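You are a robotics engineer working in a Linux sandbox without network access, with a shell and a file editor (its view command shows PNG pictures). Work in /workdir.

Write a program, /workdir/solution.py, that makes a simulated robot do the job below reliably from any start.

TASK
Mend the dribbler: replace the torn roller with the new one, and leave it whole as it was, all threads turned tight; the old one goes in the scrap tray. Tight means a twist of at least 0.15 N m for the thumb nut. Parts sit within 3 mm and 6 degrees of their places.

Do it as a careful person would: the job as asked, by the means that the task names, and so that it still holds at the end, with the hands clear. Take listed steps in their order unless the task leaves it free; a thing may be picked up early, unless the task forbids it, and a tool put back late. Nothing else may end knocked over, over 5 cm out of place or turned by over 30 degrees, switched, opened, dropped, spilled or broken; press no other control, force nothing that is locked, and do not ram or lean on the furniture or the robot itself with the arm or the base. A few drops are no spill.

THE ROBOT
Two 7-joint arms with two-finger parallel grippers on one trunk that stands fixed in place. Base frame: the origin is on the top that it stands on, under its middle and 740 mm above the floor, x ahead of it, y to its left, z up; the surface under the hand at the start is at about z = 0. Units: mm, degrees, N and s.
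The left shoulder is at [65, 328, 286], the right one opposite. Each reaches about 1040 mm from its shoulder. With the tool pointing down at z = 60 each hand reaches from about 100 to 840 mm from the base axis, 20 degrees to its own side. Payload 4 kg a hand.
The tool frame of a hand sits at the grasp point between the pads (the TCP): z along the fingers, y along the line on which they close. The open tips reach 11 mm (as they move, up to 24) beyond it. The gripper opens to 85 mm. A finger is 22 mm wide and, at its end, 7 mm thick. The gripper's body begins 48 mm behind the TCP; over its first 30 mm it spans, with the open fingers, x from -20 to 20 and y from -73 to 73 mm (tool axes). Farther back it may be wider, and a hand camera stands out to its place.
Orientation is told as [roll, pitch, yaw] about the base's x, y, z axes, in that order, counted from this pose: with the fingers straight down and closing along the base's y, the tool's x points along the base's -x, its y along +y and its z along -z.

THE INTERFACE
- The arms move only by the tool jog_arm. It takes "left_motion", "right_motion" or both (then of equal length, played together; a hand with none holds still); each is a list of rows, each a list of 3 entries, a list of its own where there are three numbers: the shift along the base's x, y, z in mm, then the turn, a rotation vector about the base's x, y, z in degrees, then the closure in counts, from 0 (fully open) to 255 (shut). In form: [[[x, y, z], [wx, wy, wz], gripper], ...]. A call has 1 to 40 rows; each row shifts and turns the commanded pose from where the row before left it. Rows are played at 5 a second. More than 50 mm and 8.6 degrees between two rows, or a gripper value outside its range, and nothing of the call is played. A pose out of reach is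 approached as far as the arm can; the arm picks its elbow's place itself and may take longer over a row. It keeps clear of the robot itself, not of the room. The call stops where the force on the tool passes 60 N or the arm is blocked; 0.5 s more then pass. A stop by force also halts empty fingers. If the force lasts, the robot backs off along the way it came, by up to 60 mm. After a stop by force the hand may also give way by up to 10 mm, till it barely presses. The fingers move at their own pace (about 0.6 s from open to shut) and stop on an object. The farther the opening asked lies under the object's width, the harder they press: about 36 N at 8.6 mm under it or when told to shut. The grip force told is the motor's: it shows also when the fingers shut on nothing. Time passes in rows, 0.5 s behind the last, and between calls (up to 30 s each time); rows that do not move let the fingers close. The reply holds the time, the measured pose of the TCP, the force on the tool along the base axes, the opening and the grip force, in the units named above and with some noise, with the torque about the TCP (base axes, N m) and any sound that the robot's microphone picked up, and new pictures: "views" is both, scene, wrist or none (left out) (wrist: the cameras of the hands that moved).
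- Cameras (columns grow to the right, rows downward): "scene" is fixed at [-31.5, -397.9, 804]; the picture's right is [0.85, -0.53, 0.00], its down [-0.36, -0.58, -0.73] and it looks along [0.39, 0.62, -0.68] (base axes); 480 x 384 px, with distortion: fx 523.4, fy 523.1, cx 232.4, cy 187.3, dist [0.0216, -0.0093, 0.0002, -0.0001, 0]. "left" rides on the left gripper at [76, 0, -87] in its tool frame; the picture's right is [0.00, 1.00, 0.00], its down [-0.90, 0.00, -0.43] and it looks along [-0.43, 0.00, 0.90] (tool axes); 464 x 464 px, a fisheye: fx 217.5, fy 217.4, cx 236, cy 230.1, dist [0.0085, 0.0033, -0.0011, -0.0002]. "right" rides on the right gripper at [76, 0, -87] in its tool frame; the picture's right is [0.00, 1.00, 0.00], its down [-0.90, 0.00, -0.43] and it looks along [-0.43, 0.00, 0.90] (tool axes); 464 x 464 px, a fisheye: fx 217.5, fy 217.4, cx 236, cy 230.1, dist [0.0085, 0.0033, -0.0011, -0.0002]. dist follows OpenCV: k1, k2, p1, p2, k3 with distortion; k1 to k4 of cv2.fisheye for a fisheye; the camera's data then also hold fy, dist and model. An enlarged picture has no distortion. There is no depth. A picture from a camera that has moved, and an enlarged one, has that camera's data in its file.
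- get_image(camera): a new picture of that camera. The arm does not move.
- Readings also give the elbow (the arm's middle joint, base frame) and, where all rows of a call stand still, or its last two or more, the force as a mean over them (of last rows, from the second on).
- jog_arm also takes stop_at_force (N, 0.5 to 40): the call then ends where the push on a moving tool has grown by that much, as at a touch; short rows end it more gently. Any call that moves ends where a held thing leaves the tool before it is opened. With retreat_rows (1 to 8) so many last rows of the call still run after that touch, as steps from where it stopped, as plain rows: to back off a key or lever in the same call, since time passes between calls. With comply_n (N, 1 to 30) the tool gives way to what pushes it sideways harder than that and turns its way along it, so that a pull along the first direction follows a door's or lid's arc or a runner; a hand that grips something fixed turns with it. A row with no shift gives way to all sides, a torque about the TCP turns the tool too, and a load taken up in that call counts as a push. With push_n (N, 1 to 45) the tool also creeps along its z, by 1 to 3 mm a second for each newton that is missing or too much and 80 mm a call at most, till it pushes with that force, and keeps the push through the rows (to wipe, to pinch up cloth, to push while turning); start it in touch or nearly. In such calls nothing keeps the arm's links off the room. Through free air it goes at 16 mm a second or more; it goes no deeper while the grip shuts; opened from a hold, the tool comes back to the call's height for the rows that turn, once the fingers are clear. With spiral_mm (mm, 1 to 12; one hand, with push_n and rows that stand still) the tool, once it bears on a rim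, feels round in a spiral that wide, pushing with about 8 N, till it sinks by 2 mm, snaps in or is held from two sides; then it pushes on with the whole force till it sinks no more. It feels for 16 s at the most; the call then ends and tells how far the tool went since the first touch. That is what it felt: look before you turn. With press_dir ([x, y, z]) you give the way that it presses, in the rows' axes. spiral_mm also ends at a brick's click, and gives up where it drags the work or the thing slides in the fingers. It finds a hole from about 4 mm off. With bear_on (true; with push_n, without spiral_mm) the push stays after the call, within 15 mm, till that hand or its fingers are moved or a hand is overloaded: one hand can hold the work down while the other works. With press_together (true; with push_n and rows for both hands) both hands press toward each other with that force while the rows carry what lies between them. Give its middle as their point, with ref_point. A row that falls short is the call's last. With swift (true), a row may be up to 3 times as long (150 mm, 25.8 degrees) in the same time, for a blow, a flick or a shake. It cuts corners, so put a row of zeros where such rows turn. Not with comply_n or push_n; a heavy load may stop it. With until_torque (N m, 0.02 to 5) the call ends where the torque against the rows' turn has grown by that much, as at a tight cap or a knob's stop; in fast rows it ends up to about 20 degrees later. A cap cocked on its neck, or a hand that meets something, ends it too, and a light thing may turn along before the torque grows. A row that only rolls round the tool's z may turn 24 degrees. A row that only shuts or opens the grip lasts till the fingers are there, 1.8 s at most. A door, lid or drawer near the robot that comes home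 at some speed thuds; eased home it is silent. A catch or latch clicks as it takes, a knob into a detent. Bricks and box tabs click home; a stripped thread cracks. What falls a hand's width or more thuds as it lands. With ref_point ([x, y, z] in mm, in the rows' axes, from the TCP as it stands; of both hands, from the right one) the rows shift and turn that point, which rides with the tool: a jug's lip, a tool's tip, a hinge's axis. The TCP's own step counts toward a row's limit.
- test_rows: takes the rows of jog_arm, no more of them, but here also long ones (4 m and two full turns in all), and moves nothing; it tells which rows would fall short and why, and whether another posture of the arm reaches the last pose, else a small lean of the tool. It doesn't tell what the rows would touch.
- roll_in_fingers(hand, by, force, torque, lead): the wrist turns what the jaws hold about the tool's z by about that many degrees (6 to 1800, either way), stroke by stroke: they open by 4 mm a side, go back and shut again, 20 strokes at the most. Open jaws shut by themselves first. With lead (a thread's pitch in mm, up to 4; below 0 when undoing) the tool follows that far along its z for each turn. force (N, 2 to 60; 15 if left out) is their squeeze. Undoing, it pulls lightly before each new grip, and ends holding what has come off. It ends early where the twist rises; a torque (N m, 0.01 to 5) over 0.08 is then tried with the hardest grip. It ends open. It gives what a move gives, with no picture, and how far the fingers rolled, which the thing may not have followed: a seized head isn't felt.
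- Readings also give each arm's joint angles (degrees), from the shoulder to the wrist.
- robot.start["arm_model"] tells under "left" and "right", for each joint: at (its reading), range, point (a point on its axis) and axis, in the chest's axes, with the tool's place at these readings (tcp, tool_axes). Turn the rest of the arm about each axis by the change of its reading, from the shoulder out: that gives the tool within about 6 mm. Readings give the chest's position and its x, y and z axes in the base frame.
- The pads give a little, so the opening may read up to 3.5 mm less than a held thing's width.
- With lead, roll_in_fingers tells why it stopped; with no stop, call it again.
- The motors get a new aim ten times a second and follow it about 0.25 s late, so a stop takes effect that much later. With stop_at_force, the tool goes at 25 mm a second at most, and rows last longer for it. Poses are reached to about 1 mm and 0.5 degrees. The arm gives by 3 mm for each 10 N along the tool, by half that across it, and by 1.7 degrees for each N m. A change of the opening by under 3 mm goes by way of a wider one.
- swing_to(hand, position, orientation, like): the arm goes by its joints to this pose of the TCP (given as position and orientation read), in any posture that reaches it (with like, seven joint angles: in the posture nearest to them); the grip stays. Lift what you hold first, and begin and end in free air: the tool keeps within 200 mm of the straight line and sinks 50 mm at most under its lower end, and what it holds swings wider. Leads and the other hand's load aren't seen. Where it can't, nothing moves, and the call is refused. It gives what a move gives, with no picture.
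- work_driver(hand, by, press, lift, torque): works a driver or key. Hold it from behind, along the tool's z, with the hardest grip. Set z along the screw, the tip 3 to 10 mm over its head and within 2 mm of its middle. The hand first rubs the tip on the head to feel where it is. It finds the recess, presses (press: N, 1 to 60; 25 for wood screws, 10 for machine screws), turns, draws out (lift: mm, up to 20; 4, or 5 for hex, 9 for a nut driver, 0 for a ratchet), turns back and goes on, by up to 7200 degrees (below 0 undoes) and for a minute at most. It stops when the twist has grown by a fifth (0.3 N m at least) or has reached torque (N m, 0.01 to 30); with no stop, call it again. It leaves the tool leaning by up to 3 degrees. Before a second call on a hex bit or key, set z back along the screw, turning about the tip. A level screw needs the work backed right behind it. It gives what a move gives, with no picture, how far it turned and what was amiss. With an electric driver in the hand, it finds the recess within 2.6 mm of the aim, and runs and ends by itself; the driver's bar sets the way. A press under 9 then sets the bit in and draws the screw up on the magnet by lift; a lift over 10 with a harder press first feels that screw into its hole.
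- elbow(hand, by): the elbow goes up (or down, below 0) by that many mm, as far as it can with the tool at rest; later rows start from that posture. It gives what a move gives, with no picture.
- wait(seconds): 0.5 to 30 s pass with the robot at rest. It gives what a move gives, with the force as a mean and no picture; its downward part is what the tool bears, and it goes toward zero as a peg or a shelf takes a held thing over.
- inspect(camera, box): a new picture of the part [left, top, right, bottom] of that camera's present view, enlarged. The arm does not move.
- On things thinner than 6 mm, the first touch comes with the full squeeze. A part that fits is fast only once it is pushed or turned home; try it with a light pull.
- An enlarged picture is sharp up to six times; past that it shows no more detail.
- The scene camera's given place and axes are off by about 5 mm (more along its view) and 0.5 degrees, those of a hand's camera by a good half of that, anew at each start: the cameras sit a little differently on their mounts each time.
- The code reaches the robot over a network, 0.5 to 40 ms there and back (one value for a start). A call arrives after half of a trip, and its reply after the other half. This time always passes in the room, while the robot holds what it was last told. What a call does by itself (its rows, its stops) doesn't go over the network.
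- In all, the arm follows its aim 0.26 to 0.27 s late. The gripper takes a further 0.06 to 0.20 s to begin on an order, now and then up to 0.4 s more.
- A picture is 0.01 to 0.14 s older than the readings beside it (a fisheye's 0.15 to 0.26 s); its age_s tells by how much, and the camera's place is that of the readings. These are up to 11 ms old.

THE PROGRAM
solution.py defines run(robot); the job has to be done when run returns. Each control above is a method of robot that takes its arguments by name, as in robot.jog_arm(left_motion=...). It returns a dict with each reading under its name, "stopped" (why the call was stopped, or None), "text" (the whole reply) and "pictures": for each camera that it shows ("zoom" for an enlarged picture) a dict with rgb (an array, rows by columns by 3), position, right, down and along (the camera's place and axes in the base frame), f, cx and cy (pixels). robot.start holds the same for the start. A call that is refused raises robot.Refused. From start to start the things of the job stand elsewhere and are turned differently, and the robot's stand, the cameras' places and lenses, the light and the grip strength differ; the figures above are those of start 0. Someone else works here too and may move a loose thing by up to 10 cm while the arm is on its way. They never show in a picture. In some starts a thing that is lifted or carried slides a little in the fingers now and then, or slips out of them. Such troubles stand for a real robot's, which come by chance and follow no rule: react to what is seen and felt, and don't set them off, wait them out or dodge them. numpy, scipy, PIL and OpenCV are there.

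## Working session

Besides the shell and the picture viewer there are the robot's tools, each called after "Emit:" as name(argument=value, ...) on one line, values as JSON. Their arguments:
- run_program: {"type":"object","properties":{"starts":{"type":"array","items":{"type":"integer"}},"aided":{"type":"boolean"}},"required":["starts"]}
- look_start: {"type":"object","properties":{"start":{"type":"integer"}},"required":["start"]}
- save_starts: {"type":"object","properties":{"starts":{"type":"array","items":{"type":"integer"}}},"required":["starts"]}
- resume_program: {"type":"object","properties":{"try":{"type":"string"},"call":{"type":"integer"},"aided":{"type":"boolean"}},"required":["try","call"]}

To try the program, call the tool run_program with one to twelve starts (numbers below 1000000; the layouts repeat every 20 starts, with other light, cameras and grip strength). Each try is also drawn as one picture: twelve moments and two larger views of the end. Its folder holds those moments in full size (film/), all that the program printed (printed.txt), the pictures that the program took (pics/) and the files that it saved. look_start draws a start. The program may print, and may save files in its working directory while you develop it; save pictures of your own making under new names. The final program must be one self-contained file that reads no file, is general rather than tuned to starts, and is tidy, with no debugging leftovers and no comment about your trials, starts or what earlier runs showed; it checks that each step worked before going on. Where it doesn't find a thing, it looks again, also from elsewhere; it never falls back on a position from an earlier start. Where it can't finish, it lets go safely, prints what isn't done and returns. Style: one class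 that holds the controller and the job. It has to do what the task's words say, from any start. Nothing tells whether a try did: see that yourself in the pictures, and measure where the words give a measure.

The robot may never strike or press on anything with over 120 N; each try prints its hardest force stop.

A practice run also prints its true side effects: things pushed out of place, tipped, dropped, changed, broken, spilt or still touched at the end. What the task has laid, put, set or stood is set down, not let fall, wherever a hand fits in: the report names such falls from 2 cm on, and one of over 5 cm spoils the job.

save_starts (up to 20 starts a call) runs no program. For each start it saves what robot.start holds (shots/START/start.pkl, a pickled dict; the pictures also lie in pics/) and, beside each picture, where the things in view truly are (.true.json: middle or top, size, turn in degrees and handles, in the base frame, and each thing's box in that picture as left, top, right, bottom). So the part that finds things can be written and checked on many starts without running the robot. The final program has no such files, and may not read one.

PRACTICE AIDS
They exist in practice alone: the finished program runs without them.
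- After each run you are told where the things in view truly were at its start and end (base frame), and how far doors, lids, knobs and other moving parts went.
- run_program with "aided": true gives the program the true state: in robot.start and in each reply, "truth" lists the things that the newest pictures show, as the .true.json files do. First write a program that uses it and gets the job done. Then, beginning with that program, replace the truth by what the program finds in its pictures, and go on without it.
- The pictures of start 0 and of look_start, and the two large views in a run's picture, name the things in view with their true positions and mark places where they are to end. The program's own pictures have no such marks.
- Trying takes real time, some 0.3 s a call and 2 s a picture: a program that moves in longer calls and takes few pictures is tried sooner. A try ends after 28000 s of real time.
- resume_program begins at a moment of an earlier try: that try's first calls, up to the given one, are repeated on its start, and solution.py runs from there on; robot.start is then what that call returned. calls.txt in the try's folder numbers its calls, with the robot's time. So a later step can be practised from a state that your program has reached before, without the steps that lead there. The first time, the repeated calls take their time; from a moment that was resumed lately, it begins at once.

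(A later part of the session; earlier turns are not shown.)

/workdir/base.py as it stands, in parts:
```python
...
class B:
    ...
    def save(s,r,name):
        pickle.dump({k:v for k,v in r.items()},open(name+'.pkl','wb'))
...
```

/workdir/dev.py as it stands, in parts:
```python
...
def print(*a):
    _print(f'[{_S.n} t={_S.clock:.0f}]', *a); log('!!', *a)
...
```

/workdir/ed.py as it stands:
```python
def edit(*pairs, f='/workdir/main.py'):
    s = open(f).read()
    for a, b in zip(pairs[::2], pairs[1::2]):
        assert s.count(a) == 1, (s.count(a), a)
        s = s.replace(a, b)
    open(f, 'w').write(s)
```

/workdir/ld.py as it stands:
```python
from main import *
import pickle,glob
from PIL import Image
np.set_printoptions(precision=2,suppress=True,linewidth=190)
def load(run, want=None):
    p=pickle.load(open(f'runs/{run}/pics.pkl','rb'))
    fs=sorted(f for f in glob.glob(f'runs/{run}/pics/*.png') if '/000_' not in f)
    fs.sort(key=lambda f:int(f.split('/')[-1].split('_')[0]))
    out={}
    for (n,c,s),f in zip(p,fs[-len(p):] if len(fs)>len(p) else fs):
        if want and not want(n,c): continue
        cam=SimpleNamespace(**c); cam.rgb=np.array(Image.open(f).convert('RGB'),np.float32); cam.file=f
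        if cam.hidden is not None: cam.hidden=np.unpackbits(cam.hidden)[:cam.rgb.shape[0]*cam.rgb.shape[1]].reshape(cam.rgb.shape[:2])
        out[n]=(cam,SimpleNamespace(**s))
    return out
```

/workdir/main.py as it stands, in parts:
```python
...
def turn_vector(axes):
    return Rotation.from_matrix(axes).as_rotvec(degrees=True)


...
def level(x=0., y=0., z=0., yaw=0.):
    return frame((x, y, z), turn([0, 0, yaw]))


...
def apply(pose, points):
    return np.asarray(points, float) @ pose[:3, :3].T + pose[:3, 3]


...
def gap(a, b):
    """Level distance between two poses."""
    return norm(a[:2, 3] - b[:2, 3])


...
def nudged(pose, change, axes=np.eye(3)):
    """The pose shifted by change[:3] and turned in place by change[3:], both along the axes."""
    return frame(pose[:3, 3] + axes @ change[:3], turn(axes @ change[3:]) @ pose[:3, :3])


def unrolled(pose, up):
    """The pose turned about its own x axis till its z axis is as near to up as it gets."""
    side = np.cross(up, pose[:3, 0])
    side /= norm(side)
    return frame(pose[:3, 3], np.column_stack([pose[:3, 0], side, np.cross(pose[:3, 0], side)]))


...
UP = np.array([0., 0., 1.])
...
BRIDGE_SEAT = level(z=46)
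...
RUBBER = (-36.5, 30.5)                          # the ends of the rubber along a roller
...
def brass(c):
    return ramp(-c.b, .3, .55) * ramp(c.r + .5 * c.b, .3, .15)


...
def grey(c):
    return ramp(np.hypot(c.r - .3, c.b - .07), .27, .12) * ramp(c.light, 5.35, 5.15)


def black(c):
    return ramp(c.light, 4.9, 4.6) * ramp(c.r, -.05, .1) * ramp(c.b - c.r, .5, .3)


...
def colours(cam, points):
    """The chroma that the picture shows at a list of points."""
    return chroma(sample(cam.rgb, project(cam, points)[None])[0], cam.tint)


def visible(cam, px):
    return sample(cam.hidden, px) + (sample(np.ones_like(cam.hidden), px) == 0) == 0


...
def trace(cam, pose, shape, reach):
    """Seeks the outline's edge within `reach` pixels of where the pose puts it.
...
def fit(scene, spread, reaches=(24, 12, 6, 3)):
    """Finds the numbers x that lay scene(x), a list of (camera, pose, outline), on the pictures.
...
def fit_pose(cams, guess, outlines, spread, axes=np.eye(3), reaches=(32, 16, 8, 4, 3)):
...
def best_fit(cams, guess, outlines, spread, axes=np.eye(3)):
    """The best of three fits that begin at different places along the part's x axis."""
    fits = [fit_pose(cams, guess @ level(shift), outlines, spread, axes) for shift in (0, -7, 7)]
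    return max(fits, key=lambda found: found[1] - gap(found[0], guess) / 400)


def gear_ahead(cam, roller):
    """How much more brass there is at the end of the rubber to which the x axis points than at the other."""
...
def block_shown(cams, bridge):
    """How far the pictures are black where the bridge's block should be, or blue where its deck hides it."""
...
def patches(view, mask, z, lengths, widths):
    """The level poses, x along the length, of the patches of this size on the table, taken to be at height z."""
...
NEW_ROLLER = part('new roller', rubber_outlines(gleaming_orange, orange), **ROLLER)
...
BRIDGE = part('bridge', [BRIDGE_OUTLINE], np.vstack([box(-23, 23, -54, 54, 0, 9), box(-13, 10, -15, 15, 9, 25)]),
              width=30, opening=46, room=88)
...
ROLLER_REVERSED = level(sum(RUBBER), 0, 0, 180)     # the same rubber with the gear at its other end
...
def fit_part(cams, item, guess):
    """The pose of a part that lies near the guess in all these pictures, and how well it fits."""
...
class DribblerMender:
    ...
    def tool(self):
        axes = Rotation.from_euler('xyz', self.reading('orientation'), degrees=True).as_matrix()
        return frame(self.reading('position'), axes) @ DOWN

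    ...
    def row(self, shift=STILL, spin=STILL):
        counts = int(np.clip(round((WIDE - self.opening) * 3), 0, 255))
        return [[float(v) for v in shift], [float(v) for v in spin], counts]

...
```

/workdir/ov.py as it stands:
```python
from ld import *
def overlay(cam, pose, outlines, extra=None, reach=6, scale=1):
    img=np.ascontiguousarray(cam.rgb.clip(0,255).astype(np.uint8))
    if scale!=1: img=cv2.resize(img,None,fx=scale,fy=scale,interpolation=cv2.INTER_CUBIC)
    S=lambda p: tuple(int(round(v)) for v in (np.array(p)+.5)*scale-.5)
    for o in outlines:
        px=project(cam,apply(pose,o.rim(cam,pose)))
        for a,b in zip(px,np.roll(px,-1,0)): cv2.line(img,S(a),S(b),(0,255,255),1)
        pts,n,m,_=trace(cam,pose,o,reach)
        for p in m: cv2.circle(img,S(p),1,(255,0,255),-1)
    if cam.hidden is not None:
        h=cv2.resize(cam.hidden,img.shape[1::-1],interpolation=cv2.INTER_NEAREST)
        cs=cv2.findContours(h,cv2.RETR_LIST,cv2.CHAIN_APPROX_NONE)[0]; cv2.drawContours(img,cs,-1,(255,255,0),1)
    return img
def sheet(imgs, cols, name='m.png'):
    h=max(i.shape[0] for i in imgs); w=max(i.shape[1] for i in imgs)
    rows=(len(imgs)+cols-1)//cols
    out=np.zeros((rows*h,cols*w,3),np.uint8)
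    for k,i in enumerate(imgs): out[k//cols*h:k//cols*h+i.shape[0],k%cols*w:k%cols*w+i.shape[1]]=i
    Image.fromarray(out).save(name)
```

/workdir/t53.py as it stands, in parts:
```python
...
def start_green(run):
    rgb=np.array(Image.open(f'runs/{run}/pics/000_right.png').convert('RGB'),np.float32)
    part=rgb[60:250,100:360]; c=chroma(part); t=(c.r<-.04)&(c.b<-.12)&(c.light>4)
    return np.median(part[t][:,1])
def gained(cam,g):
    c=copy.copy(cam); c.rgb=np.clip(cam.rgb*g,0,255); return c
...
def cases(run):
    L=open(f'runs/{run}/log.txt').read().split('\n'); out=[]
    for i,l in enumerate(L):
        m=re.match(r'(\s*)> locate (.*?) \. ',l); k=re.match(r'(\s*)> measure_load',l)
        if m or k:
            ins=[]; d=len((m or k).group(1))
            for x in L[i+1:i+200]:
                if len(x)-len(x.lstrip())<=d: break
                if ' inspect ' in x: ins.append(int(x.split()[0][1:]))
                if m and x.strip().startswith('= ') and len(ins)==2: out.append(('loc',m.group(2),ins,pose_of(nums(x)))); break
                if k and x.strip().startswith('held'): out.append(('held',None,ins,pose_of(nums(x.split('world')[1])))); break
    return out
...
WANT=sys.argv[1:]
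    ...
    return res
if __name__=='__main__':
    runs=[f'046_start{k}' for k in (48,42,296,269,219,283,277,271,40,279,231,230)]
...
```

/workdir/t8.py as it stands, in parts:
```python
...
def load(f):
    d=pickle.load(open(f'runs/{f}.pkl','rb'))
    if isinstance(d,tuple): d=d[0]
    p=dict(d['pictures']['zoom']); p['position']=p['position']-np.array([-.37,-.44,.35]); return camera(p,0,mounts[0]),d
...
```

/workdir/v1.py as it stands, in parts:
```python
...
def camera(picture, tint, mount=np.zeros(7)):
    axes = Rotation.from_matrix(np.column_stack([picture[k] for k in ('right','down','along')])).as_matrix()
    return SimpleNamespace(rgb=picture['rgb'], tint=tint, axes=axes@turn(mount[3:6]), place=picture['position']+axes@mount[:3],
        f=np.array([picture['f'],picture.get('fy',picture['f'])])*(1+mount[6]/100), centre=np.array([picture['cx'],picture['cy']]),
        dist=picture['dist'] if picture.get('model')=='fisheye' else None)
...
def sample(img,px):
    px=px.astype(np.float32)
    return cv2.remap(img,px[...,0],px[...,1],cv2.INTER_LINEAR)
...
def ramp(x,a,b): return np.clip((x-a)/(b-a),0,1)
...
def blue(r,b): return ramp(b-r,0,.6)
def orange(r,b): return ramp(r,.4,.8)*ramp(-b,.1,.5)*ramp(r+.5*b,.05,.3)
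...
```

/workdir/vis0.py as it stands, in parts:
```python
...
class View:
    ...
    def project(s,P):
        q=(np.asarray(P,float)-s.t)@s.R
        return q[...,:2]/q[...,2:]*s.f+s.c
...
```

View /workdir/m.png

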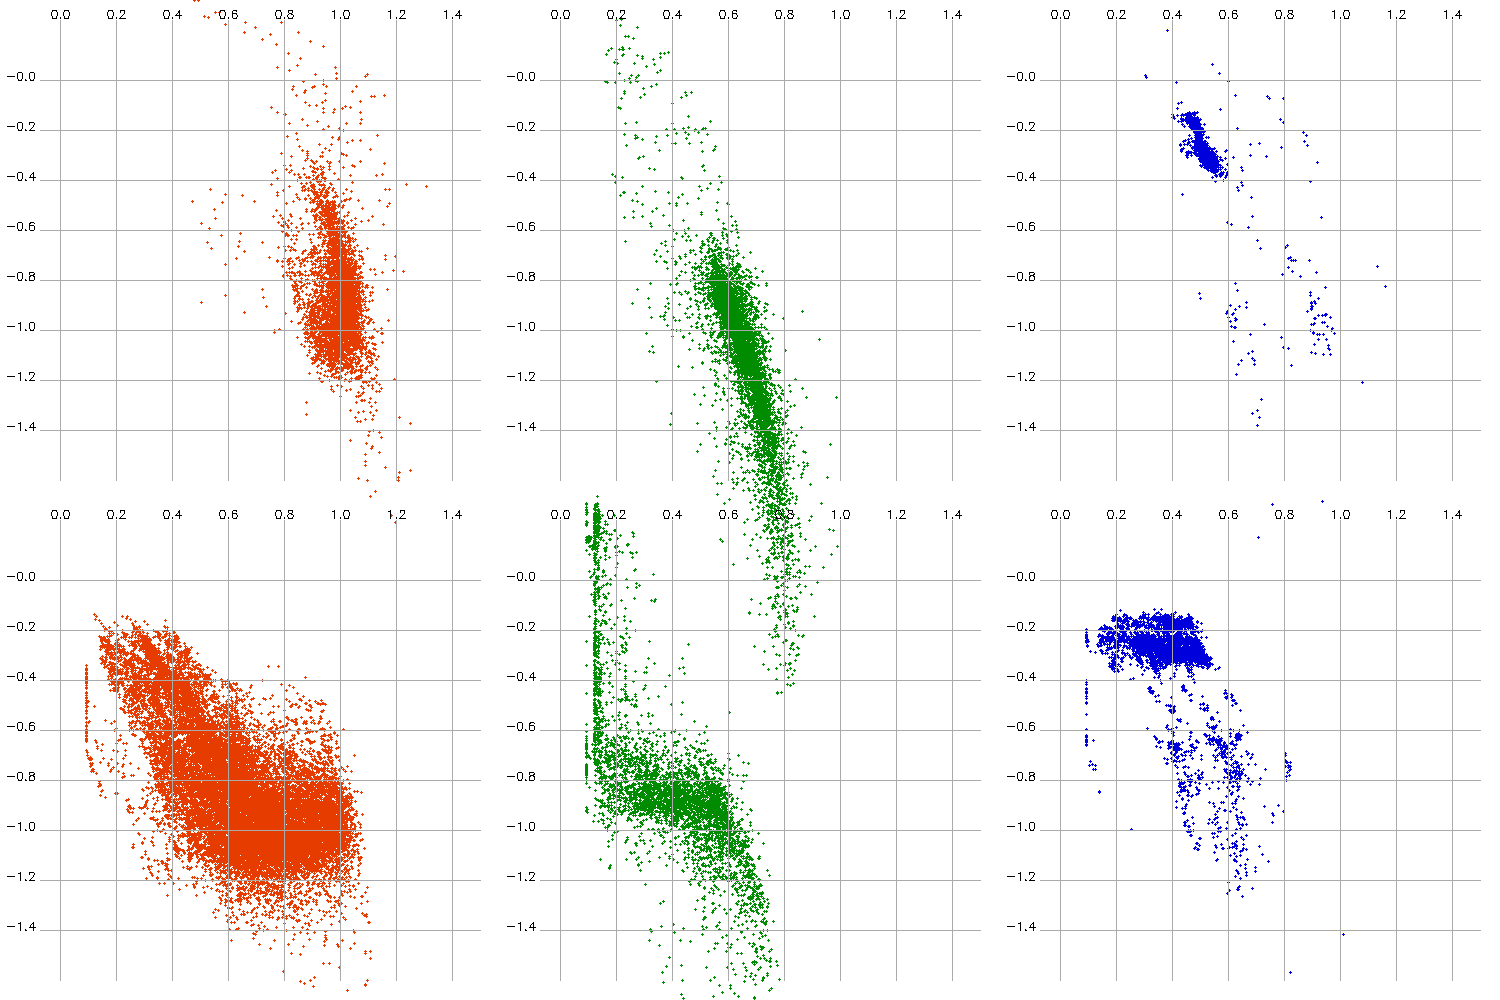

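```bash
cd /workdir && cp main.py main_v8.py && cat > t55.py <<'EOF'
# close-up fits against truth under other exposures:  t55.py module what...
import sys, importlib
mod=sys.argv.pop(1)
import t53
from t53 import *
M=importlib.import_module(mod)
ITEMS={i.name:i for i in (M.NEW_ROLLER,M.NUT,M.BRIDGE,M.TORN_ROLLER)}
LEVELS=(100,185,205,220)
def allcases(run,D):
    out=cases(run); have={c[2][0] for c in out}
    L=open(f'runs/{run}/log.txt').read().split('\n')
    for i,l in enumerate(L):
        m=re.match(r'(\s*)> locate (new roller|bridge) \. ',l)
        if m:
            ins=[int(x.split()[0][1:]) for x in L[i+1:i+16] if ' inspect ' in x][:2]
            if len(ins)==2 and ins[0] not in have:
                ts=[[t for t in D[n][1].truth if m.group(2) in t['name']] for n in ins]
                if ts[0] and ts[1] and ts[0][0]['centre']==ts[1][0]['centre']:
                    t=ts[1][0]; p=level(*t['centre'],t['yaw'])
                    out.append(('loc',m.group(2),ins,p if 'roller' in t['name'] else p@level(z=-12,yaw=90)))
    return out
def one(run):
    D=load(run,lambda n,c:c['dist'] is None); g0=start_green(run); res=[]
    for kind,name,ins,ref in allcases(run,D):
        name=name or D[ins[0]][1].load; item=ITEMS[name]; rng=np.random.default_rng(ins[0])
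        if not any(w in name for w in WANT): continue
        t=[t for t in D[ins[-1]][1].truth if t['name']==name]
        if t and 'roller' in name: ref=ref@level((np.array(t[0]['centre'])-ref[:3,3])@ref[:3,0])
        d=rng.normal(size=6); seat=kind=='loc' and ref[2,3]>35
        for L in (g0,)+LEVELS:
            if L<g0-5 and L!=100 or L==100 and g0>150: continue
            cams=[gained(D[n][0],L/g0) for n in ins]; ga=0
            if kind=='loc':
                pose,q=M.fit_part(cams,item,nudged(ref,d*[3,3,1,0,0,2]*(.3 if seat else 1))); ok=q>.55
                ga=sum(M.gear_ahead(c,ref) for c in cams) if 'roller' in name else M.block_shown(cams,ref) if name=='bridge' else 0
            else:
                s=D[ins[0]][1]
                pose,q=M.best_fit(cams,nudged(ref,d*[1.5,0,.7,0,1,0],s.tool[:3,:3]),item.outlines,[3,.4,3,.1,3,.4],s.tool[:3,:3]); ok=q>.4
            e=inv(ref)@pose
            ang=np.degrees(np.arccos(np.clip(e[2,2] if item is M.NUT else e[0,0] if 'roller' in name else (np.trace(e)-2)/2,-1,1)))
            res.append((run,ins[0],0 if L==g0 else L,('seat' if seat else kind)+' '+name,ok,norm(e[:3,3]),ang,q,ga))
    if 'cal' in WANT:
        ns=sorted(D)[:6]; drib=D[sorted(D)[7]][1].dribbler; mount0=D[ns[0]][1].mount; mount1=D[sorted(D)[7]][1].mount; d0=D[ns[0]][1].dribbler
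        for L in (g0,)+LEVELS[2:]:
            cams=[gained(D[n][0],L/g0) for n in ns]
            def scene(x):
                pose, slip = d0 @ level(x[0], x[1], 0, x[2]), nudged(np.eye(4), x[3:])
                moved = [SimpleNamespace(**{**vars(cam), 'pose': cam.pose @ slip}) for cam in cams]
                return [(cam, *item) for cam in moved for item in ((pose, M.PLATE_OUTLINE), (pose @ BRIDGE_SEAT, M.BRIDGE_OUTLINE))]
            x,q=M.fit(scene,[8, 8, 5, 3, 3, 3, .5, .5, .5])
            e=inv(drib)@d0@level(x[0],x[1],0,x[2]); em=inv(mount1)@mount0@nudged(np.eye(4),x[3:])
            res.append((run,ns[0],0 if L==g0 else L,'cal',q>.5,max(norm(e[:3,3]),norm(em[:3,3])),norm(turn_vector(e[:3,:3])),q,0))
    return res
if __name__=='__main__':
    import os
    runs=[r for r in sorted(os.listdir('runs')) if r[:3]>='046' and os.path.exists(f'runs/{r}/pics.pkl')]
    with Pool(2) as p: res=sum(p.map(one,runs,1),[])
    for k in sorted({r[3] for r in res}):
        print(k)
        for L in (0,)+LEVELS:
            a=np.array([r[4:] for r in res if r[3]==k and r[2]==L],float)
            if not len(a): continue
            g=a[:,0]>0
            print(f'   {L:3}: ok {g.sum()}/{len(a)} bad {np.sum(g&((a[:,1]>3)|(a[:,2]>4)))} e {np.median(a[g,1]):.1f}/{a[g,1].max():.1f} q {np.median(a[:,3]):.2f}/{a[:,3].min():.2f} g {a[:,4].min():.2f}',
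                  [(r[0][9:],r[1],round(r[5],1),round(r[6]),round(float(r[7]),2)) for r in res if r[3]==k and r[2]==L and (not r[4] or r[5]>3 or r[6]>4)][:5].__repr__().replace('np.float64','').replace(' ',''))
EOF
time OMP_NUM_THREADS=1 python3 t55.py main_v8 roller bridge cal
```

```text
cal
     0: ok 12/12 bad 0 e 0.0/0.0 q 0.76/0.60 g 0.00 []
   205: ok 10/12 bad 0 e 0.3/0.4 q 0.64/0.44 g 0.00 [('279',9,(0.6),0,0.44),('42',10,(0.5),0,0.5)]
   220: ok 7/12 bad 0 e 0.3/0.5 q 0.57/0.42 g 0.00 [('277',10,(0.4),0,0.44),('279',9,(0.7),0,0.42),('296',9,(0.4),0,0.46),('42',10,(0.7),0,0.44),('48',10,(0.3),0,0.48)]
held bridge
     0: ok 12/12 bad 0 e 0.3/0.6 q 0.80/0.66 g 0.00 []
   100: ok 4/4 bad 0 e 0.3/0.6 q 0.79/0.79 g 0.00 []
   185: ok 11/11 bad 0 e 0.3/0.6 q 0.80/0.66 g 0.00 []
   205: ok 12/12 bad 0 e 0.3/0.6 q 0.80/0.66 g 0.00 []
   220: ok 12/12 bad 0 e 0.3/0.5 q 0.80/0.66 g 0.00 []
held new roller
     0: ok 15/15 bad 0 e 0.6/1.1 q 0.78/0.65 g 0.00 []
   100: ok 4/4 bad 0 e 0.3/0.6 q 0.80/0.76 g 0.00 []
   185: ok 14/14 bad 0 e 0.8/1.3 q 0.79/0.62 g 0.00 []
   205: ok 15/15 bad 0 e 0.7/1.2 q 0.75/0.59 g 0.00 []
   220: ok 15/15 bad 0 e 0.8/2.0 q 0.70/0.58 g 0.00 []
loc bridge
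     0: ok 14/16 bad 0 e 0.0/0.1 q 1.00/0.25 g 0.19 [('283',302,(9.1),179,0.25),('48',286,(8.9),179,0.46)]
   100: ok 4/4 bad 0 e 0.0/0.1 q 1.00/1.00 g 1.00 []
   185: ok 8/13 bad 0 e 0.0/0.2 q 0.80/0.21 g 0.01 [('230',200,(8.7),178,0.21),('231',198,(0.5),0,0.55),('269',201,(8.6),179,0.51),('279',197,(8.8),179,0.21),('283',302,(9.3),179,0.24)]
   205: ok 9/16 bad 0 e 0.2/0.4 q 0.67/0.18 g 0.00 [('219',202,(9.0),179,0.48),('230',200,(18.5),173,0.28),('231',198,(14.3),159,0.35),('269',201,(8.6),179,0.47),('279',197,(9.1),179,0.2)]
   220: ok 7/16 bad 0 e 0.4/0.4 q 0.47/0.17 g 0.00 [('219',202,(9.5),180,0.41),('230',200,(18.5),164,0.27),('231',198,(14.6),159,0.35),('269',201,(8.6),178,0.43),('271',200,(8.9),180,0.38)]
loc new roller
     0: ok 14/14 bad 0 e 0.6/1.2 q 0.94/0.90 g 0.16 []
   100: ok 4/4 bad 0 e 0.3/0.5 q 0.93/0.91 g 0.32 []
   185: ok 12/12 bad 0 e 0.6/1.2 q 0.95/0.83 g 0.13 []
   205: ok 14/14 bad 2 e 0.9/7.5 q 0.92/0.74 g 0.09 [('219',170,(7.5),0,0.86),('283',200,(7.2),1,0.92)]
   220: ok 14/14 bad 3 e 1.1/7.6 q 0.91/0.67 g 0.08 [('219',170,(7.6),0,0.82),('283',169,(6.4),0,0.89),('283',200,(4.4),1,0.91)]
seat bridge
     0: ok 24/24 bad 0 e 0.0/0.4 q 0.95/0.68 g 0.71 []
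   100: ok 8/8 bad 0 e 0.0/0.4 q 0.97/0.87 g 1.00 []
   185: ok 22/22 bad 0 e 0.0/0.2 q 0.95/0.67 g 0.69 []
   205: ok 23/24 bad 0 e 0.0/0.9 q 0.95/0.37 g 0.46 [('42',263,(9.1),179,0.37)]
   220: ok 21/24 bad 0 e 0.1/1.1 q 0.96/0.33 g 0.37 [('277',258,(9.2),180,0.33),('283',335,(0.1),0,0.55),('42',263,(9.1),179,0.33)]
seat new roller
     0: ok 17/18 bad 2 e 0.6/6.1 q 0.83/0.53 g 0.41 [('277',192,(1.1),0,0.53),('283',224,(5.5),0,0.57),('283',258,(6.1),0,0.58)]
   100: ok 4/4 bad 0 e 0.1/0.4 q 0.91/0.89 g 0.41 []
   185: ok 14/17 bad 2 e 1.1/6.1 q 0.73/0.46 g 0.42 [('277',192,(1.1),0,0.49),('279',187,(5.9),1,0.46),('283',224,(5.4),0,0.55),('283',258,(6.1),0,0.56),('296',193,(5.8),0,0.6)]
   205: ok 10/18 bad 0 e 1.2/1.4 q 0.61/0.44 g 0.50 [('269',191,(5.5),0,0.54),('277',202,(1.4),0,0.54),('277',192,(1.1),0,0.48),('279',187,(0.5),1,0.44),('283',224,(5.5),0,0.48)]
   220: ok 10/18 bad 0 e 1.3/1.5 q 0.56/0.41 g 0.48 [('269',191,(0.1),0,0.52),('277',202,(1.4),0,0.53),('277',192,(1.1),0,0.48),('279',187,(0.4),1,0.41),('283',224,(5.6),0,0.46)]
real	0m35.530s
user	1m7.680s
sys	0m0.655s
```

```bash
cd /workdir && cat > e31.py <<'EOF'
from ed import edit
edit('''def warm(c):
    return ramp(c.r, .05, .32)


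def wooden(c):
    return (c.r > .2) & (c.r < .65) & (c.b > -.4) & (c.b < 0)
''','''def glare(c):
    """How far a warm colour is too bright for the camera, so that it shows less red than it has."""
    return ramp(c.light, 5.5, 5.55) * ramp(c.r, .02, .07)


def warm(c):
    return np.maximum(ramp(c.r, .05, .32), glare(c))


def wooden(c):
    return (warm(c) > .55) & (c.r < .65) & (c.b > -.4) & (c.b < .1 * glare(c))
''','''    return ramp(c.r, .38, .72) * ramp(-c.b, .15, .45) * ramp(c.r + .5 * c.b, .05, .3) * ramp(c.light, 3.9, 4.6)
''','''    plain = ramp(c.r, .38, .72) * ramp(-c.b, .15, .45) * ramp(c.r + .5 * c.b, .05, .3) * ramp(c.light, 3.9, 4.6)
    return np.maximum(plain, glare(c) * ramp(-c.b, .28, .45) * ramp(c.r + .42 * c.b, -.1, .05))
''','''    return ramp(c.light, 4.9, 4.6) * ramp(c.r, -.05, .1) * ramp(c.b - c.r, .5, .3)
''','''    return np.maximum(grey(c), ramp(c.light, 4.9, 4.6) * ramp(c.r, -.05, .1) * ramp(c.b - c.r, .5, .3))
''','def black(c):','def gleaming_black(c):','blue(c), black(c))','blue(c), gleaming_black(c))')
EOF
python3 e31.py; time OMP_NUM_THREADS=1 python3 t55.py main roller bridge cal
```

```text
cal
     0: ok 12/12 bad 0 e 0.0/0.2 q 0.79/0.75 g 0.00 []
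   205: ok 12/12 bad 0 e 0.2/0.4 q 0.79/0.74 g 0.00 []
   220: ok 12/12 bad 0 e 0.3/0.5 q 0.79/0.74 g 0.00 []
held bridge
     0: ok 12/12 bad 0 e 0.3/0.6 q 0.80/0.66 g 0.00 []
   100: ok 4/4 bad 0 e 0.3/0.6 q 0.79/0.79 g 0.00 []
   185: ok 11/11 bad 0 e 0.3/0.6 q 0.80/0.66 g 0.00 []
   205: ok 12/12 bad 0 e 0.3/0.6 q 0.80/0.66 g 0.00 []
   220: ok 12/12 bad 0 e 0.3/0.5 q 0.80/0.66 g 0.00 []
held new roller
     0: ok 15/15 bad 1 e 0.8/2.8 q 0.79/0.69 g 0.00 [('42',195,(2.8),6,0.8)]
   100: ok 4/4 bad 0 e 0.3/0.6 q 0.80/0.76 g 0.00 []
   185: ok 14/14 bad 2 e 0.8/3.3 q 0.79/0.72 g 0.00 [('277',183,(2.2),4,0.76),('279',177,(3.3),6,0.86)]
   205: ok 15/15 bad 3 e 0.8/3.6 q 0.81/0.71 g 0.00 [('277',183,(2.3),4,0.76),('279',177,(3.6),6,0.83),('283',248,(2.2),5,0.8)]
   220: ok 15/15 bad 6 e 1.1/3.7 q 0.81/0.71 g 0.00 [('219',184,(3.2),6,0.84),('277',183,(2.3),4,0.79),('279',177,(3.7),7,0.81),('283',214,(2.6),5,0.71),('283',248,(2.3),5,0.85)]
loc bridge
     0: ok 16/16 bad 0 e 0.0/0.6 q 1.00/1.00 g 1.00 []
   100: ok 4/4 bad 0 e 0.0/0.1 q 1.00/1.00 g 1.00 []
   185: ok 13/13 bad 0 e 0.1/0.7 q 1.00/0.86 g 1.00 []
   205: ok 14/16 bad 0 e 0.3/0.8 q 1.00/0.28 g 1.00 [('230',200,(18.5),173,0.28),('231',198,(18.3),27,0.54)]
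   220: ok 14/16 bad 1 e 0.4/20.5 q 0.99/0.27 g 0.92 [('230',200,(18.5),164,0.27),('231',198,(20.5),28,0.58),('283',302,(17.9),163,0.27)]
loc new roller
     0: ok 14/14 bad 0 e 0.5/1.0 q 0.95/0.91 g 0.16 []
   100: ok 4/4 bad 0 e 0.3/0.5 q 0.93/0.91 g 0.32 []
   185: ok 12/12 bad 0 e 0.7/1.0 q 0.94/0.83 g 0.13 []
   205: ok 14/14 bad 2 e 0.5/7.0 q 0.93/0.84 g 0.09 [('283',169,(5.0),0,0.94),('296',169,(7.0),1,0.93)]
   220: ok 14/14 bad 4 e 0.9/7.1 q 0.93/0.83 g 0.08 [('279',163,(6.6),0,0.84),('283',169,(4.1),0,0.94),('296',169,(7.1),1,0.93),('42',181,(5.9),0,0.9)]
seat bridge
     0: ok 24/24 bad 0 e 0.0/0.4 q 0.95/0.84 g 1.00 []
   100: ok 8/8 bad 0 e 0.0/0.4 q 0.97/0.87 g 1.00 []
   185: ok 22/22 bad 0 e 0.0/0.2 q 0.95/0.84 g 1.00 []
   205: ok 24/24 bad 0 e 0.0/0.9 q 0.96/0.81 g 1.00 []
   220: ok 24/24 bad 0 e 0.1/1.1 q 0.96/0.77 g 0.99 []
seat new roller
     0: ok 18/18 bad 4 e 0.9/6.0 q 0.90/0.84 g 0.41 [('219',192,(5.4),0,0.84),('269',191,(5.7),0,0.9),('283',258,(6.0),1,0.9),('296',193,(5.6),0,0.91)]
   100: ok 4/4 bad 0 e 0.1/0.4 q 0.91/0.89 g 0.41 []
   185: ok 17/17 bad 5 e 1.2/5.9 q 0.90/0.68 g 0.42 [('219',192,(5.5),0,0.85),('269',191,(5.7),0,0.9),('283',224,(5.6),0,0.89),('283',258,(5.9),1,0.87),('296',193,(5.6),0,0.91)]
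   205: ok 18/18 bad 3 e 1.1/6.0 q 0.90/0.65 g 0.50 [('269',191,(5.8),0,0.88),('279',187,(5.9),1,0.65),('283',258,(6.0),1,0.87)]
   220: ok 18/18 bad 2 e 0.9/6.2 q 0.89/0.58 g 0.48 [('277',192,(6.2),1,0.58),('279',187,(6.0),1,0.6)]
real	0m31.389s
user	0m58.820s
sys	0m0.620s
```

```bash
cd /workdir && cat > t56.py <<'EOF'
import sys; sys.argv=['','main']
from t55 import *
import os
from ov import overlay, sheet
rows=[]
for run in [r for r in sorted(os.listdir('runs')) if r[:3]=='046']:
    D=load(run,lambda n,c:c['dist'] is None); g0=start_green(run)
    for kind,name,ins,ref in [c for c in allcases(run,D) if c[1]=='new roller'][:2]:
        t=[t for t in D[ins[-1]][1].truth if t['name']==name]
        ref=ref@level((np.array(t[0]['centre'])-ref[:3,3])@ref[:3,0]); row=[]
        for L in (g0,210):
          for n in ins:
            cam=gained(D[n][0],L/g0); eye=apply(inv(ref),cam.pose[:3,3]); a=np.arctan2(eye[2],eye[1])+np.linspace(-1,1,15)
            s=np.arange(-55,55,.5)
            band=np.array([[[x,9*np.cos(b),9*np.sin(b)] for x in s] for b in a])
            px=project(cam,apply(ref,band)); rgb=sample(cam.rgb,px)*visible(cam,px)[...,None]
            im=cv2.resize(rgb.astype(np.uint8),(374,34),interpolation=cv2.INTER_LINEAR); im=np.vstack([im,np.zeros((8,374,3),np.uint8)])
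            for x in RUBBER: im[34:,int((x+55)*3.4)]=255
            row.append(im)
        rows.append(np.hstack(row))
Image.fromarray(np.vstack(rows)).save('m.png')
ims=[]
for run,n,L in (('046_start42',195,None),('046_start279',177,205),('046_start277',183,205)):
    D=load(run,lambda k,c:k==n); g0=start_green(run); cam=gained(D[n][0],(L or g0)/g0)
    ref=[c for c in cases(run) if c[2][0]==n][0][3]
    ims.append(overlay(cam,ref,M.NEW_ROLLER.outlines,reach=16))
sheet(ims,3,'m2.png')
EOF
python3 t56.py
```

```text
(no output)
```

View /workdir/m.png

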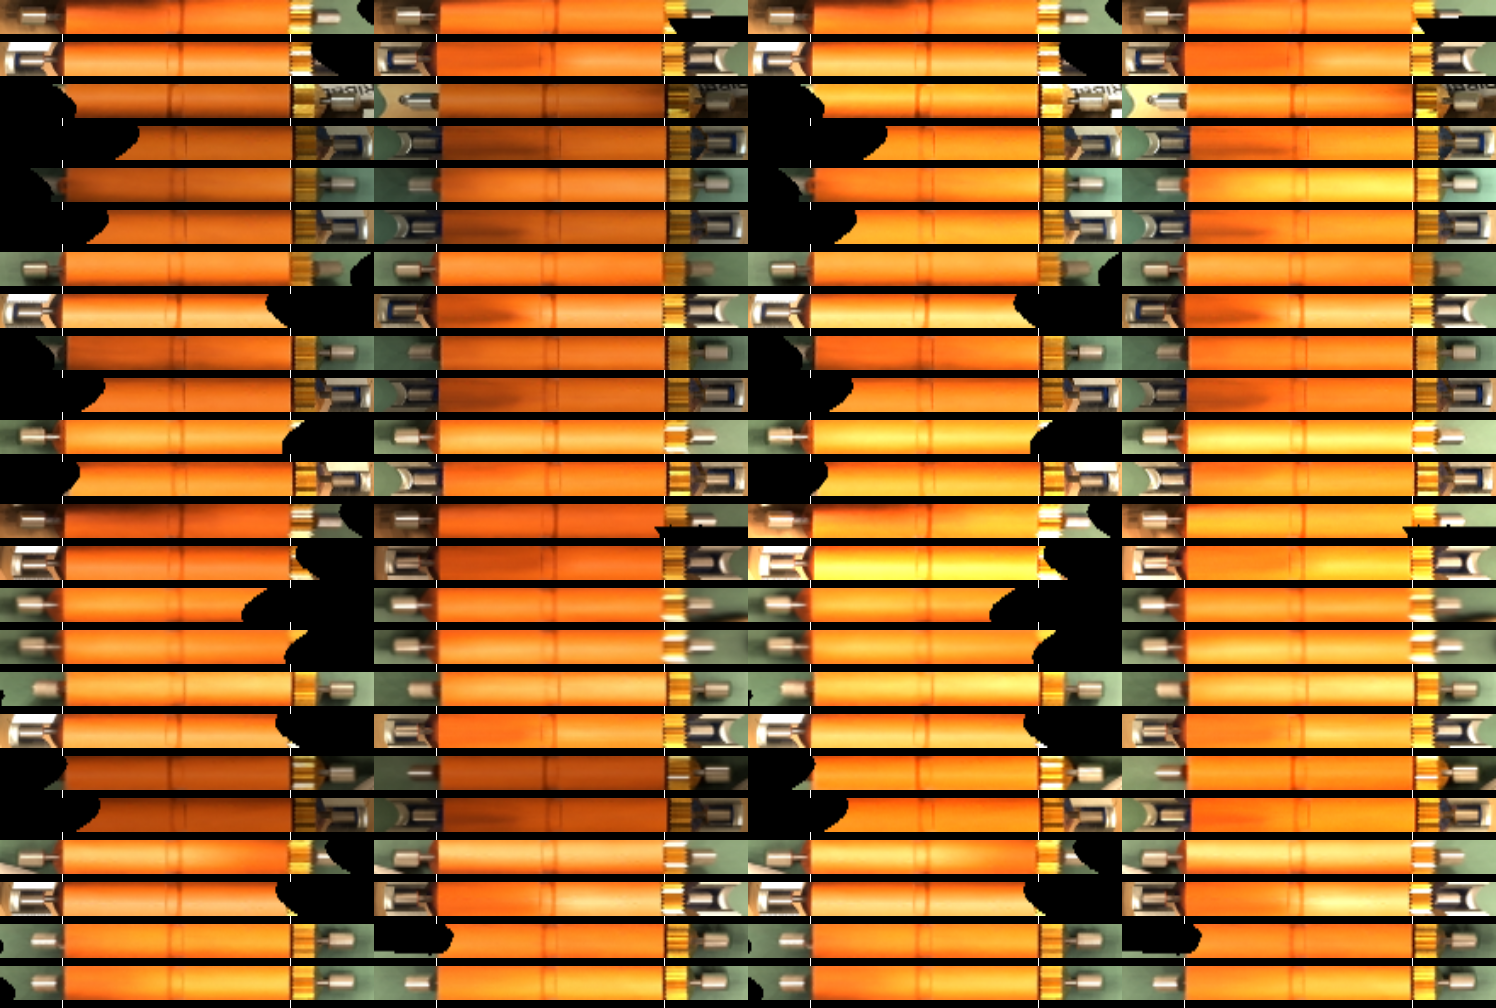

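View /workdir/m2.png

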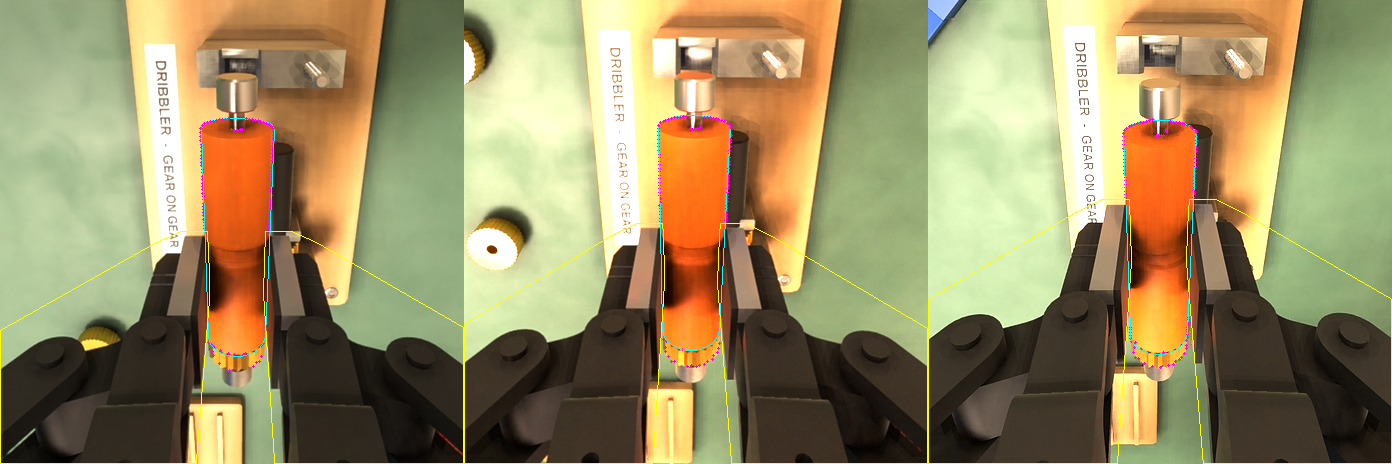

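```bash
cd /workdir && cat > e32.py <<'EOF'
from ed import edit
edit('''    plain = ramp(c.r, .38, .72) * ramp(-c.b, .15, .45) * ramp(c.r + .5 * c.b, .05, .3) * ramp(c.light, 3.9, 4.6)
    return np.maximum(plain, glare(c) * ramp(-c.b, .28, .45) * ramp(c.r + .42 * c.b, -.1, .05))


def gleaming_orange(c):
    return orange(c) + .55 * warm(c) * ramp(c.light, 3.9, 4.6)
''','''    return ramp(c.r, .38, .72) * ramp(-c.b, .15, .45) * ramp(c.r + .5 * c.b, .05, .3) * ramp(c.light, 3.9, 4.6)


def glaring_orange(c):
    return np.maximum(orange(c), glare(c) * ramp(-c.b, .28, .45))


def gleaming_orange(c):
    return glaring_orange(c) + .55 * warm(c) * ramp(c.light, 3.9, 4.6)
''',
'''def gear_ahead(cam, roller):
    """How much more brass there is at the end of the rubber to which the x axis points than at the other."""
    eye = apply(inv(roller), cam.pose[:3, 3])
    angle = np.arctan2(eye[2], eye[1]) + np.linspace(-1, 1, 15)
    band = np.array([[s, 8.5 * np.cos(a), 8.5 * np.sin(a)] for s in range(-6, 15) for a in angle])
    ahead = colours(cam, apply(roller, band + [RUBBER[1], 0, 0]))
    behind = colours(cam, apply(roller, band * [-1, 1, 1] + [RUBBER[0], 0, 0]))
    return brass(ahead).mean() - brass(behind).mean()
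''','''def facing_side(cam, roller, places):
    """For each of these places along a roller, points across the side that faces the camera."""
    eye = apply(inv(roller), cam.pose[:3, 3])
    angle = np.arctan2(eye[2], eye[1]) + np.linspace(-1, 1, 15)
    return apply(roller, [[[x, 8.5 * np.cos(a), 8.5 * np.sin(a)] for a in angle] for x in places])


def gear_ahead(cam, roller):
    """How much more brass there is at the end of the rubber to which the x axis points than at the other."""
    beyond = np.arange(-6, 15)
    ahead, behind = (colours(cam, np.vstack(facing_side(cam, roller, places)))
                     for places in (RUBBER[1] + beyond, RUBBER[0] - beyond))
    return brass(ahead).mean() - brass(behind).mean()


def slid_to_ends(cams, roller):
    """The roller's pose, slid along its axis till the colour is even up to the rubber's ends and changes there."""
    shifts = np.arange(-10, 10.1, .5)
    merit = -abs(shifts)
    for cam, (end, outward) in product(cams, zip(RUBBER, (-1, 1))):
        px = [project(cam, facing_side(cam, roller, end + shifts + outward * beyond)) for beyond in (-7, -4, -1, 1)]
        steps = np.minimum(norm(np.diff([sample(cam.rgb, p) for p in px], axis=0), axis=-1), 50)
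        merit += np.sum((steps[2] - steps[:2].max(0)) * visible(cam, px[0]) * visible(cam, px[-1]), 1)
    return roller @ level(shifts[merit.argmax()])
''',
'''patches(view, orange(c) > .5, 9, (48, 95), (9, 30))]
''','''patches(view, colour(c) > .5, 9, (48, 95), (9, 30))]
''','''        return [(1, p @ level(-np.mean(RUBBER))) for p in patches(view, colour''',
'''        return [(1, p @ level(-np.mean(RUBBER))) for colour in (orange, glaring_orange)
                for p in patches(view, colour''',
'''        pose = unrolled(pose, UP)
    return pose, quality
''','''        pose = unrolled(slid_to_ends(cams, pose) if item is NEW_ROLLER else pose, UP)
    return pose, quality
''')
EOF
python3 e32.py; time OMP_NUM_THREADS=1 python3 t55.py main roller
```

```text
held new roller
     0: ok 15/15 bad 0 e 0.6/1.1 q 0.78/0.65 g 0.00 []
   100: ok 4/4 bad 0 e 0.3/0.6 q 0.80/0.76 g 0.00 []
   185: ok 14/14 bad 0 e 0.7/1.2 q 0.79/0.62 g 0.00 []
   205: ok 15/15 bad 0 e 0.7/1.2 q 0.79/0.62 g 0.00 []
   220: ok 15/15 bad 0 e 0.8/1.4 q 0.76/0.60 g 0.00 []
loc new roller
     0: ok 14/14 bad 0 e 0.3/0.8 q 0.95/0.90 g 0.16 []
   100: ok 4/4 bad 0 e 0.5/0.5 q 0.93/0.91 g 0.32 []
   185: ok 12/12 bad 0 e 0.3/1.1 q 0.94/0.83 g 0.13 []
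   205: ok 14/14 bad 0 e 0.4/1.1 q 0.92/0.85 g 0.09 []
   220: ok 14/14 bad 0 e 0.4/1.1 q 0.91/0.85 g 0.08 []
seat new roller
     0: ok 18/18 bad 0 e 0.2/1.1 q 0.89/0.86 g 0.41 []
   100: ok 4/4 bad 0 e 0.1/0.6 q 0.91/0.89 g 0.41 []
   185: ok 17/17 bad 0 e 0.2/1.0 q 0.90/0.84 g 0.42 []
   205: ok 18/18 bad 0 e 0.2/1.0 q 0.90/0.83 g 0.50 []
   220: ok 18/18 bad 0 e 0.3/1.0 q 0.91/0.84 g 0.48 []
real	0m23.172s
user	0m44.329s
sys	0m0.420s
```

```bash
cd /workdir && cat > t57.py <<'EOF'
import sys; sys.argv=['','main']
from t55 import *
import os
G=collections.defaultdict(list)
for run in [r for r in sorted(os.listdir('runs')) if r[:3]=='046']:
    D=load(run,lambda n,c:c['dist'] is None); g0=start_green(run)
    for n,(cam,s) in D.items():
        t=[t for t in s.truth if t['name']=='torn roller']
        if t and not s.load and t[0]['centre'][2]<20 and gap(level(*t[0]['centre']),s.tool)<15:
            ref=level(*t[0]['centre'],t[0]['yaw'])
            print(run[9:],n,[round((inv(ref)@slid_to_ends([cam],ref@level(d)))[0,3],1).item() for d in (-6,0,6)],round(gear_ahead(cam,ref),2),end=' | ')
    for kind,name,ins,ref in [c for c in allcases(run,D) if c[1]=='new roller']:
        for L in (g0,100,205,220):
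            cams=[gained(D[n][0],L/g0) for n in ins]; p=slid_to_ends(cams,ref)
            for lo,hi in ((-6,15),(0,10),(1,7),(2,7)):
                b=np.arange(lo,hi)
                v=np.sum([[brass(colours(c,np.vstack(facing_side(c,p,pl)))).mean() for pl in (RUBBER[1]+b,RUBBER[0]-b)] for c in cams],0)
                G[lo,hi].append(v)
print()
for k,v in G.items():
    v=np.array(v); print(k,'ahead min',v[:,0].min().round(2),'behind max',v[:,1].max().round(2),'diff',np.sort(v[:,0]-v[:,1])[:6])
EOF
python3 t57.py
```

```text
219 162 [0.0, 0.0, 0.0] 0.21 | 230 157 [-0.5, -0.5, -0.5] 0.19 | 231 157 [0.5, 0.5, 0.5] 0.19 | 269 159 [0.0, 0.0, 0.0] 0.2 | 271 157 [0.5, 0.5, 0.5] 0.18 | 277 157 [0.0, 0.0, 0.0] 0.17 | 279 155 [0.5, 0.5, 0.5] 0.17 | 283 161 [0.5, 0.5, 0.5] 0.18 | 296 155 [0.0, 0.0, 0.0] 0.23 | 40 186 [-0.5, -0.5, -0.5] 0.16 | 42 171 [0.0, 0.0, 0.0] 0.27 | 48 157 [0.5, 0.5, 0.5] 0.25 | 
(-6, 15) ahead min 0.22 behind max 0.55 diff [0.11 0.13 0.14 0.17 0.31 0.32]
(0, 10) ahead min 0.31 behind max 0.03 diff [0.31 0.38 0.42 0.44 0.65 0.66]
(1, 7) ahead min 0.49 behind max 0.01 diff [0.49 0.59 0.62 0.62 0.93 0.96]
(2, 7) ahead min 0.5 behind max 0.01 diff [0.5  0.6  0.61 0.61 0.9  0.93]
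```

```bash
cd /workdir && cat > e33.py <<'EOF'
from ed import edit
edit('''        if sum(gear_ahead(cam, pose) for cam in cams) < 0:
            pose = pose @ ROLLER_REVERSED
        pose, quality = fit_pose(cams, pose, item.outlines[:2], spread, reaches=(20, 12, 6, 3))
        pose = unrolled(slid_to_ends(cams, pose) if item is NEW_ROLLER else pose, UP)
''','''        pose, quality = fit_pose(cams, pose, item.outlines[:1], spread, reaches=(20, 12, 6, 3))
        pose = slid_to_ends(cams, unrolled(pose, UP))
        if sum(gear_ahead(cam, pose) for cam in cams) < 0:
            pose = pose @ ROLLER_REVERSED
''','beyond = np.arange(-6, 15)','beyond = np.arange(9)','np.arange(-10, 10.1, .5)','np.arange(-15, 15.1, .5)')
EOF
python3 e33.py; sed -i 's/d\*\[3,3,1,0,0,2\]/d*[5,5,1,0,0,3]/' t55.py; OMP_NUM_THREADS=1 python3 t55.py main roller nut; cat > t58.py <<'EOF'
import sys; sys.argv=['','main']
from t55 import *
from ov import overlay, sheet
ims=[]
for run,n,L in (('046_start230',200,205),('046_start231',198,205),('046_start283',302,220)):
    D=load(run,lambda k,c:c['dist'] is None); g0=start_green(run)
    _,_,ins,ref=[c for c in allcases(run,D) if c[2][0]==n][0]
    for k in ins: ims.append(overlay(gained(D[k][0],L/g0),ref,M.BRIDGE.outlines,reach=16))
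sheet(ims,3)
EOF
python3 t58.py
```

```text
held new roller
     0: ok 15/15 bad 0 e 0.6/1.1 q 0.78/0.65 g 0.00 []
   100: ok 4/4 bad 0 e 0.3/0.6 q 0.80/0.76 g 0.00 []
   185: ok 14/14 bad 0 e 0.7/1.2 q 0.79/0.62 g 0.00 []
   205: ok 15/15 bad 0 e 0.7/1.2 q 0.79/0.62 g 0.00 []
   220: ok 15/15 bad 0 e 0.8/1.4 q 0.76/0.60 g 0.00 []
held thumb nut
     0: ok 25/25 bad 0 e 0.4/1.1 q 0.92/0.84 g 0.00 []
   100: ok 9/9 bad 0 e 0.5/1.2 q 0.93/0.70 g 0.00 []
   185: ok 23/23 bad 0 e 0.5/1.6 q 0.91/0.71 g 0.00 []
   205: ok 25/25 bad 0 e 0.5/1.6 q 0.91/0.71 g 0.00 []
   220: ok 25/25 bad 0 e 0.5/1.7 q 0.91/0.74 g 0.00 []
loc new roller
     0: ok 14/14 bad 0 e 0.3/0.8 q 1.00/0.93 g 0.42 []
   100: ok 4/4 bad 0 e 0.4/0.6 q 0.97/0.94 g 0.74 []
   185: ok 12/12 bad 0 e 0.2/1.0 q 1.00/0.94 g 0.43 []
   205: ok 14/14 bad 0 e 0.4/1.3 q 1.00/0.90 g 0.46 []
   220: ok 14/14 bad 0 e 0.4/1.2 q 1.00/0.89 g 0.47 []
loc thumb nut
     0: ok 33/34 bad 5 e 0.1/18.1 q 0.99/0.14 g 0.00 [('230',325,(0.1),180,0.95),('296',235,(18.1),180,0.73),('40',73,(12.1),179,0.14),('40',340,(0.1),179,0.95),('40',356,(3.6),180,0.58)]
   100: ok 15/17 bad 3 e 0.1/0.2 q 0.98/0.15 g 0.00 [('230',325,(0.1),180,0.97),('40',73,(12.1),179,0.15),('40',340,(0.2),179,0.95),('40',356,(16.7),1,0.49),('40',386,(0.1),179,0.77)]
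   185: ok 30/32 bad 4 e 0.1/18.0 q 0.99/0.17 g 0.00 [('230',325,(0.0),180,0.96),('296',235,(18.0),180,0.73),('40',73,(34.9),173,0.17),('40',340,(28.3),180,0.43),('40',356,(0.6),180,0.68)]
   205: ok 30/34 bad 3 e 0.2/18.2 q 0.98/0.14 g 0.00 [('230',325,(0.0),180,0.98),('279',323,(17.6),0,0.16),('296',235,(18.2),180,0.72),('40',73,(23.5),171,0.14),('40',340,(27.7),180,0.36)]
   220: ok 30/34 bad 2 e 0.2/1.3 q 0.97/0.07 g 0.00 [('230',325,(0.0),180,0.97),('296',235,(9.4),0,0.07),('40',73,(34.6),177,0.23),('40',340,(27.1),179,0.33),('40',356,(14.9),1,0.39)]
seat new roller
     0: ok 18/18 bad 0 e 0.2/1.1 q 0.96/0.91 g 0.90 []
   100: ok 4/4 bad 0 e 0.4/0.5 q 0.95/0.94 g 0.96 []
   185: ok 17/17 bad 0 e 0.3/1.1 q 0.95/0.91 g 0.92 []
   205: ok 18/18 bad 0 e 0.3/1.1 q 0.96/0.92 g 0.94 []
   220: ok 18/18 bad 0 e 0.3/1.1 q 0.95/0.92 g 0.95 []
```

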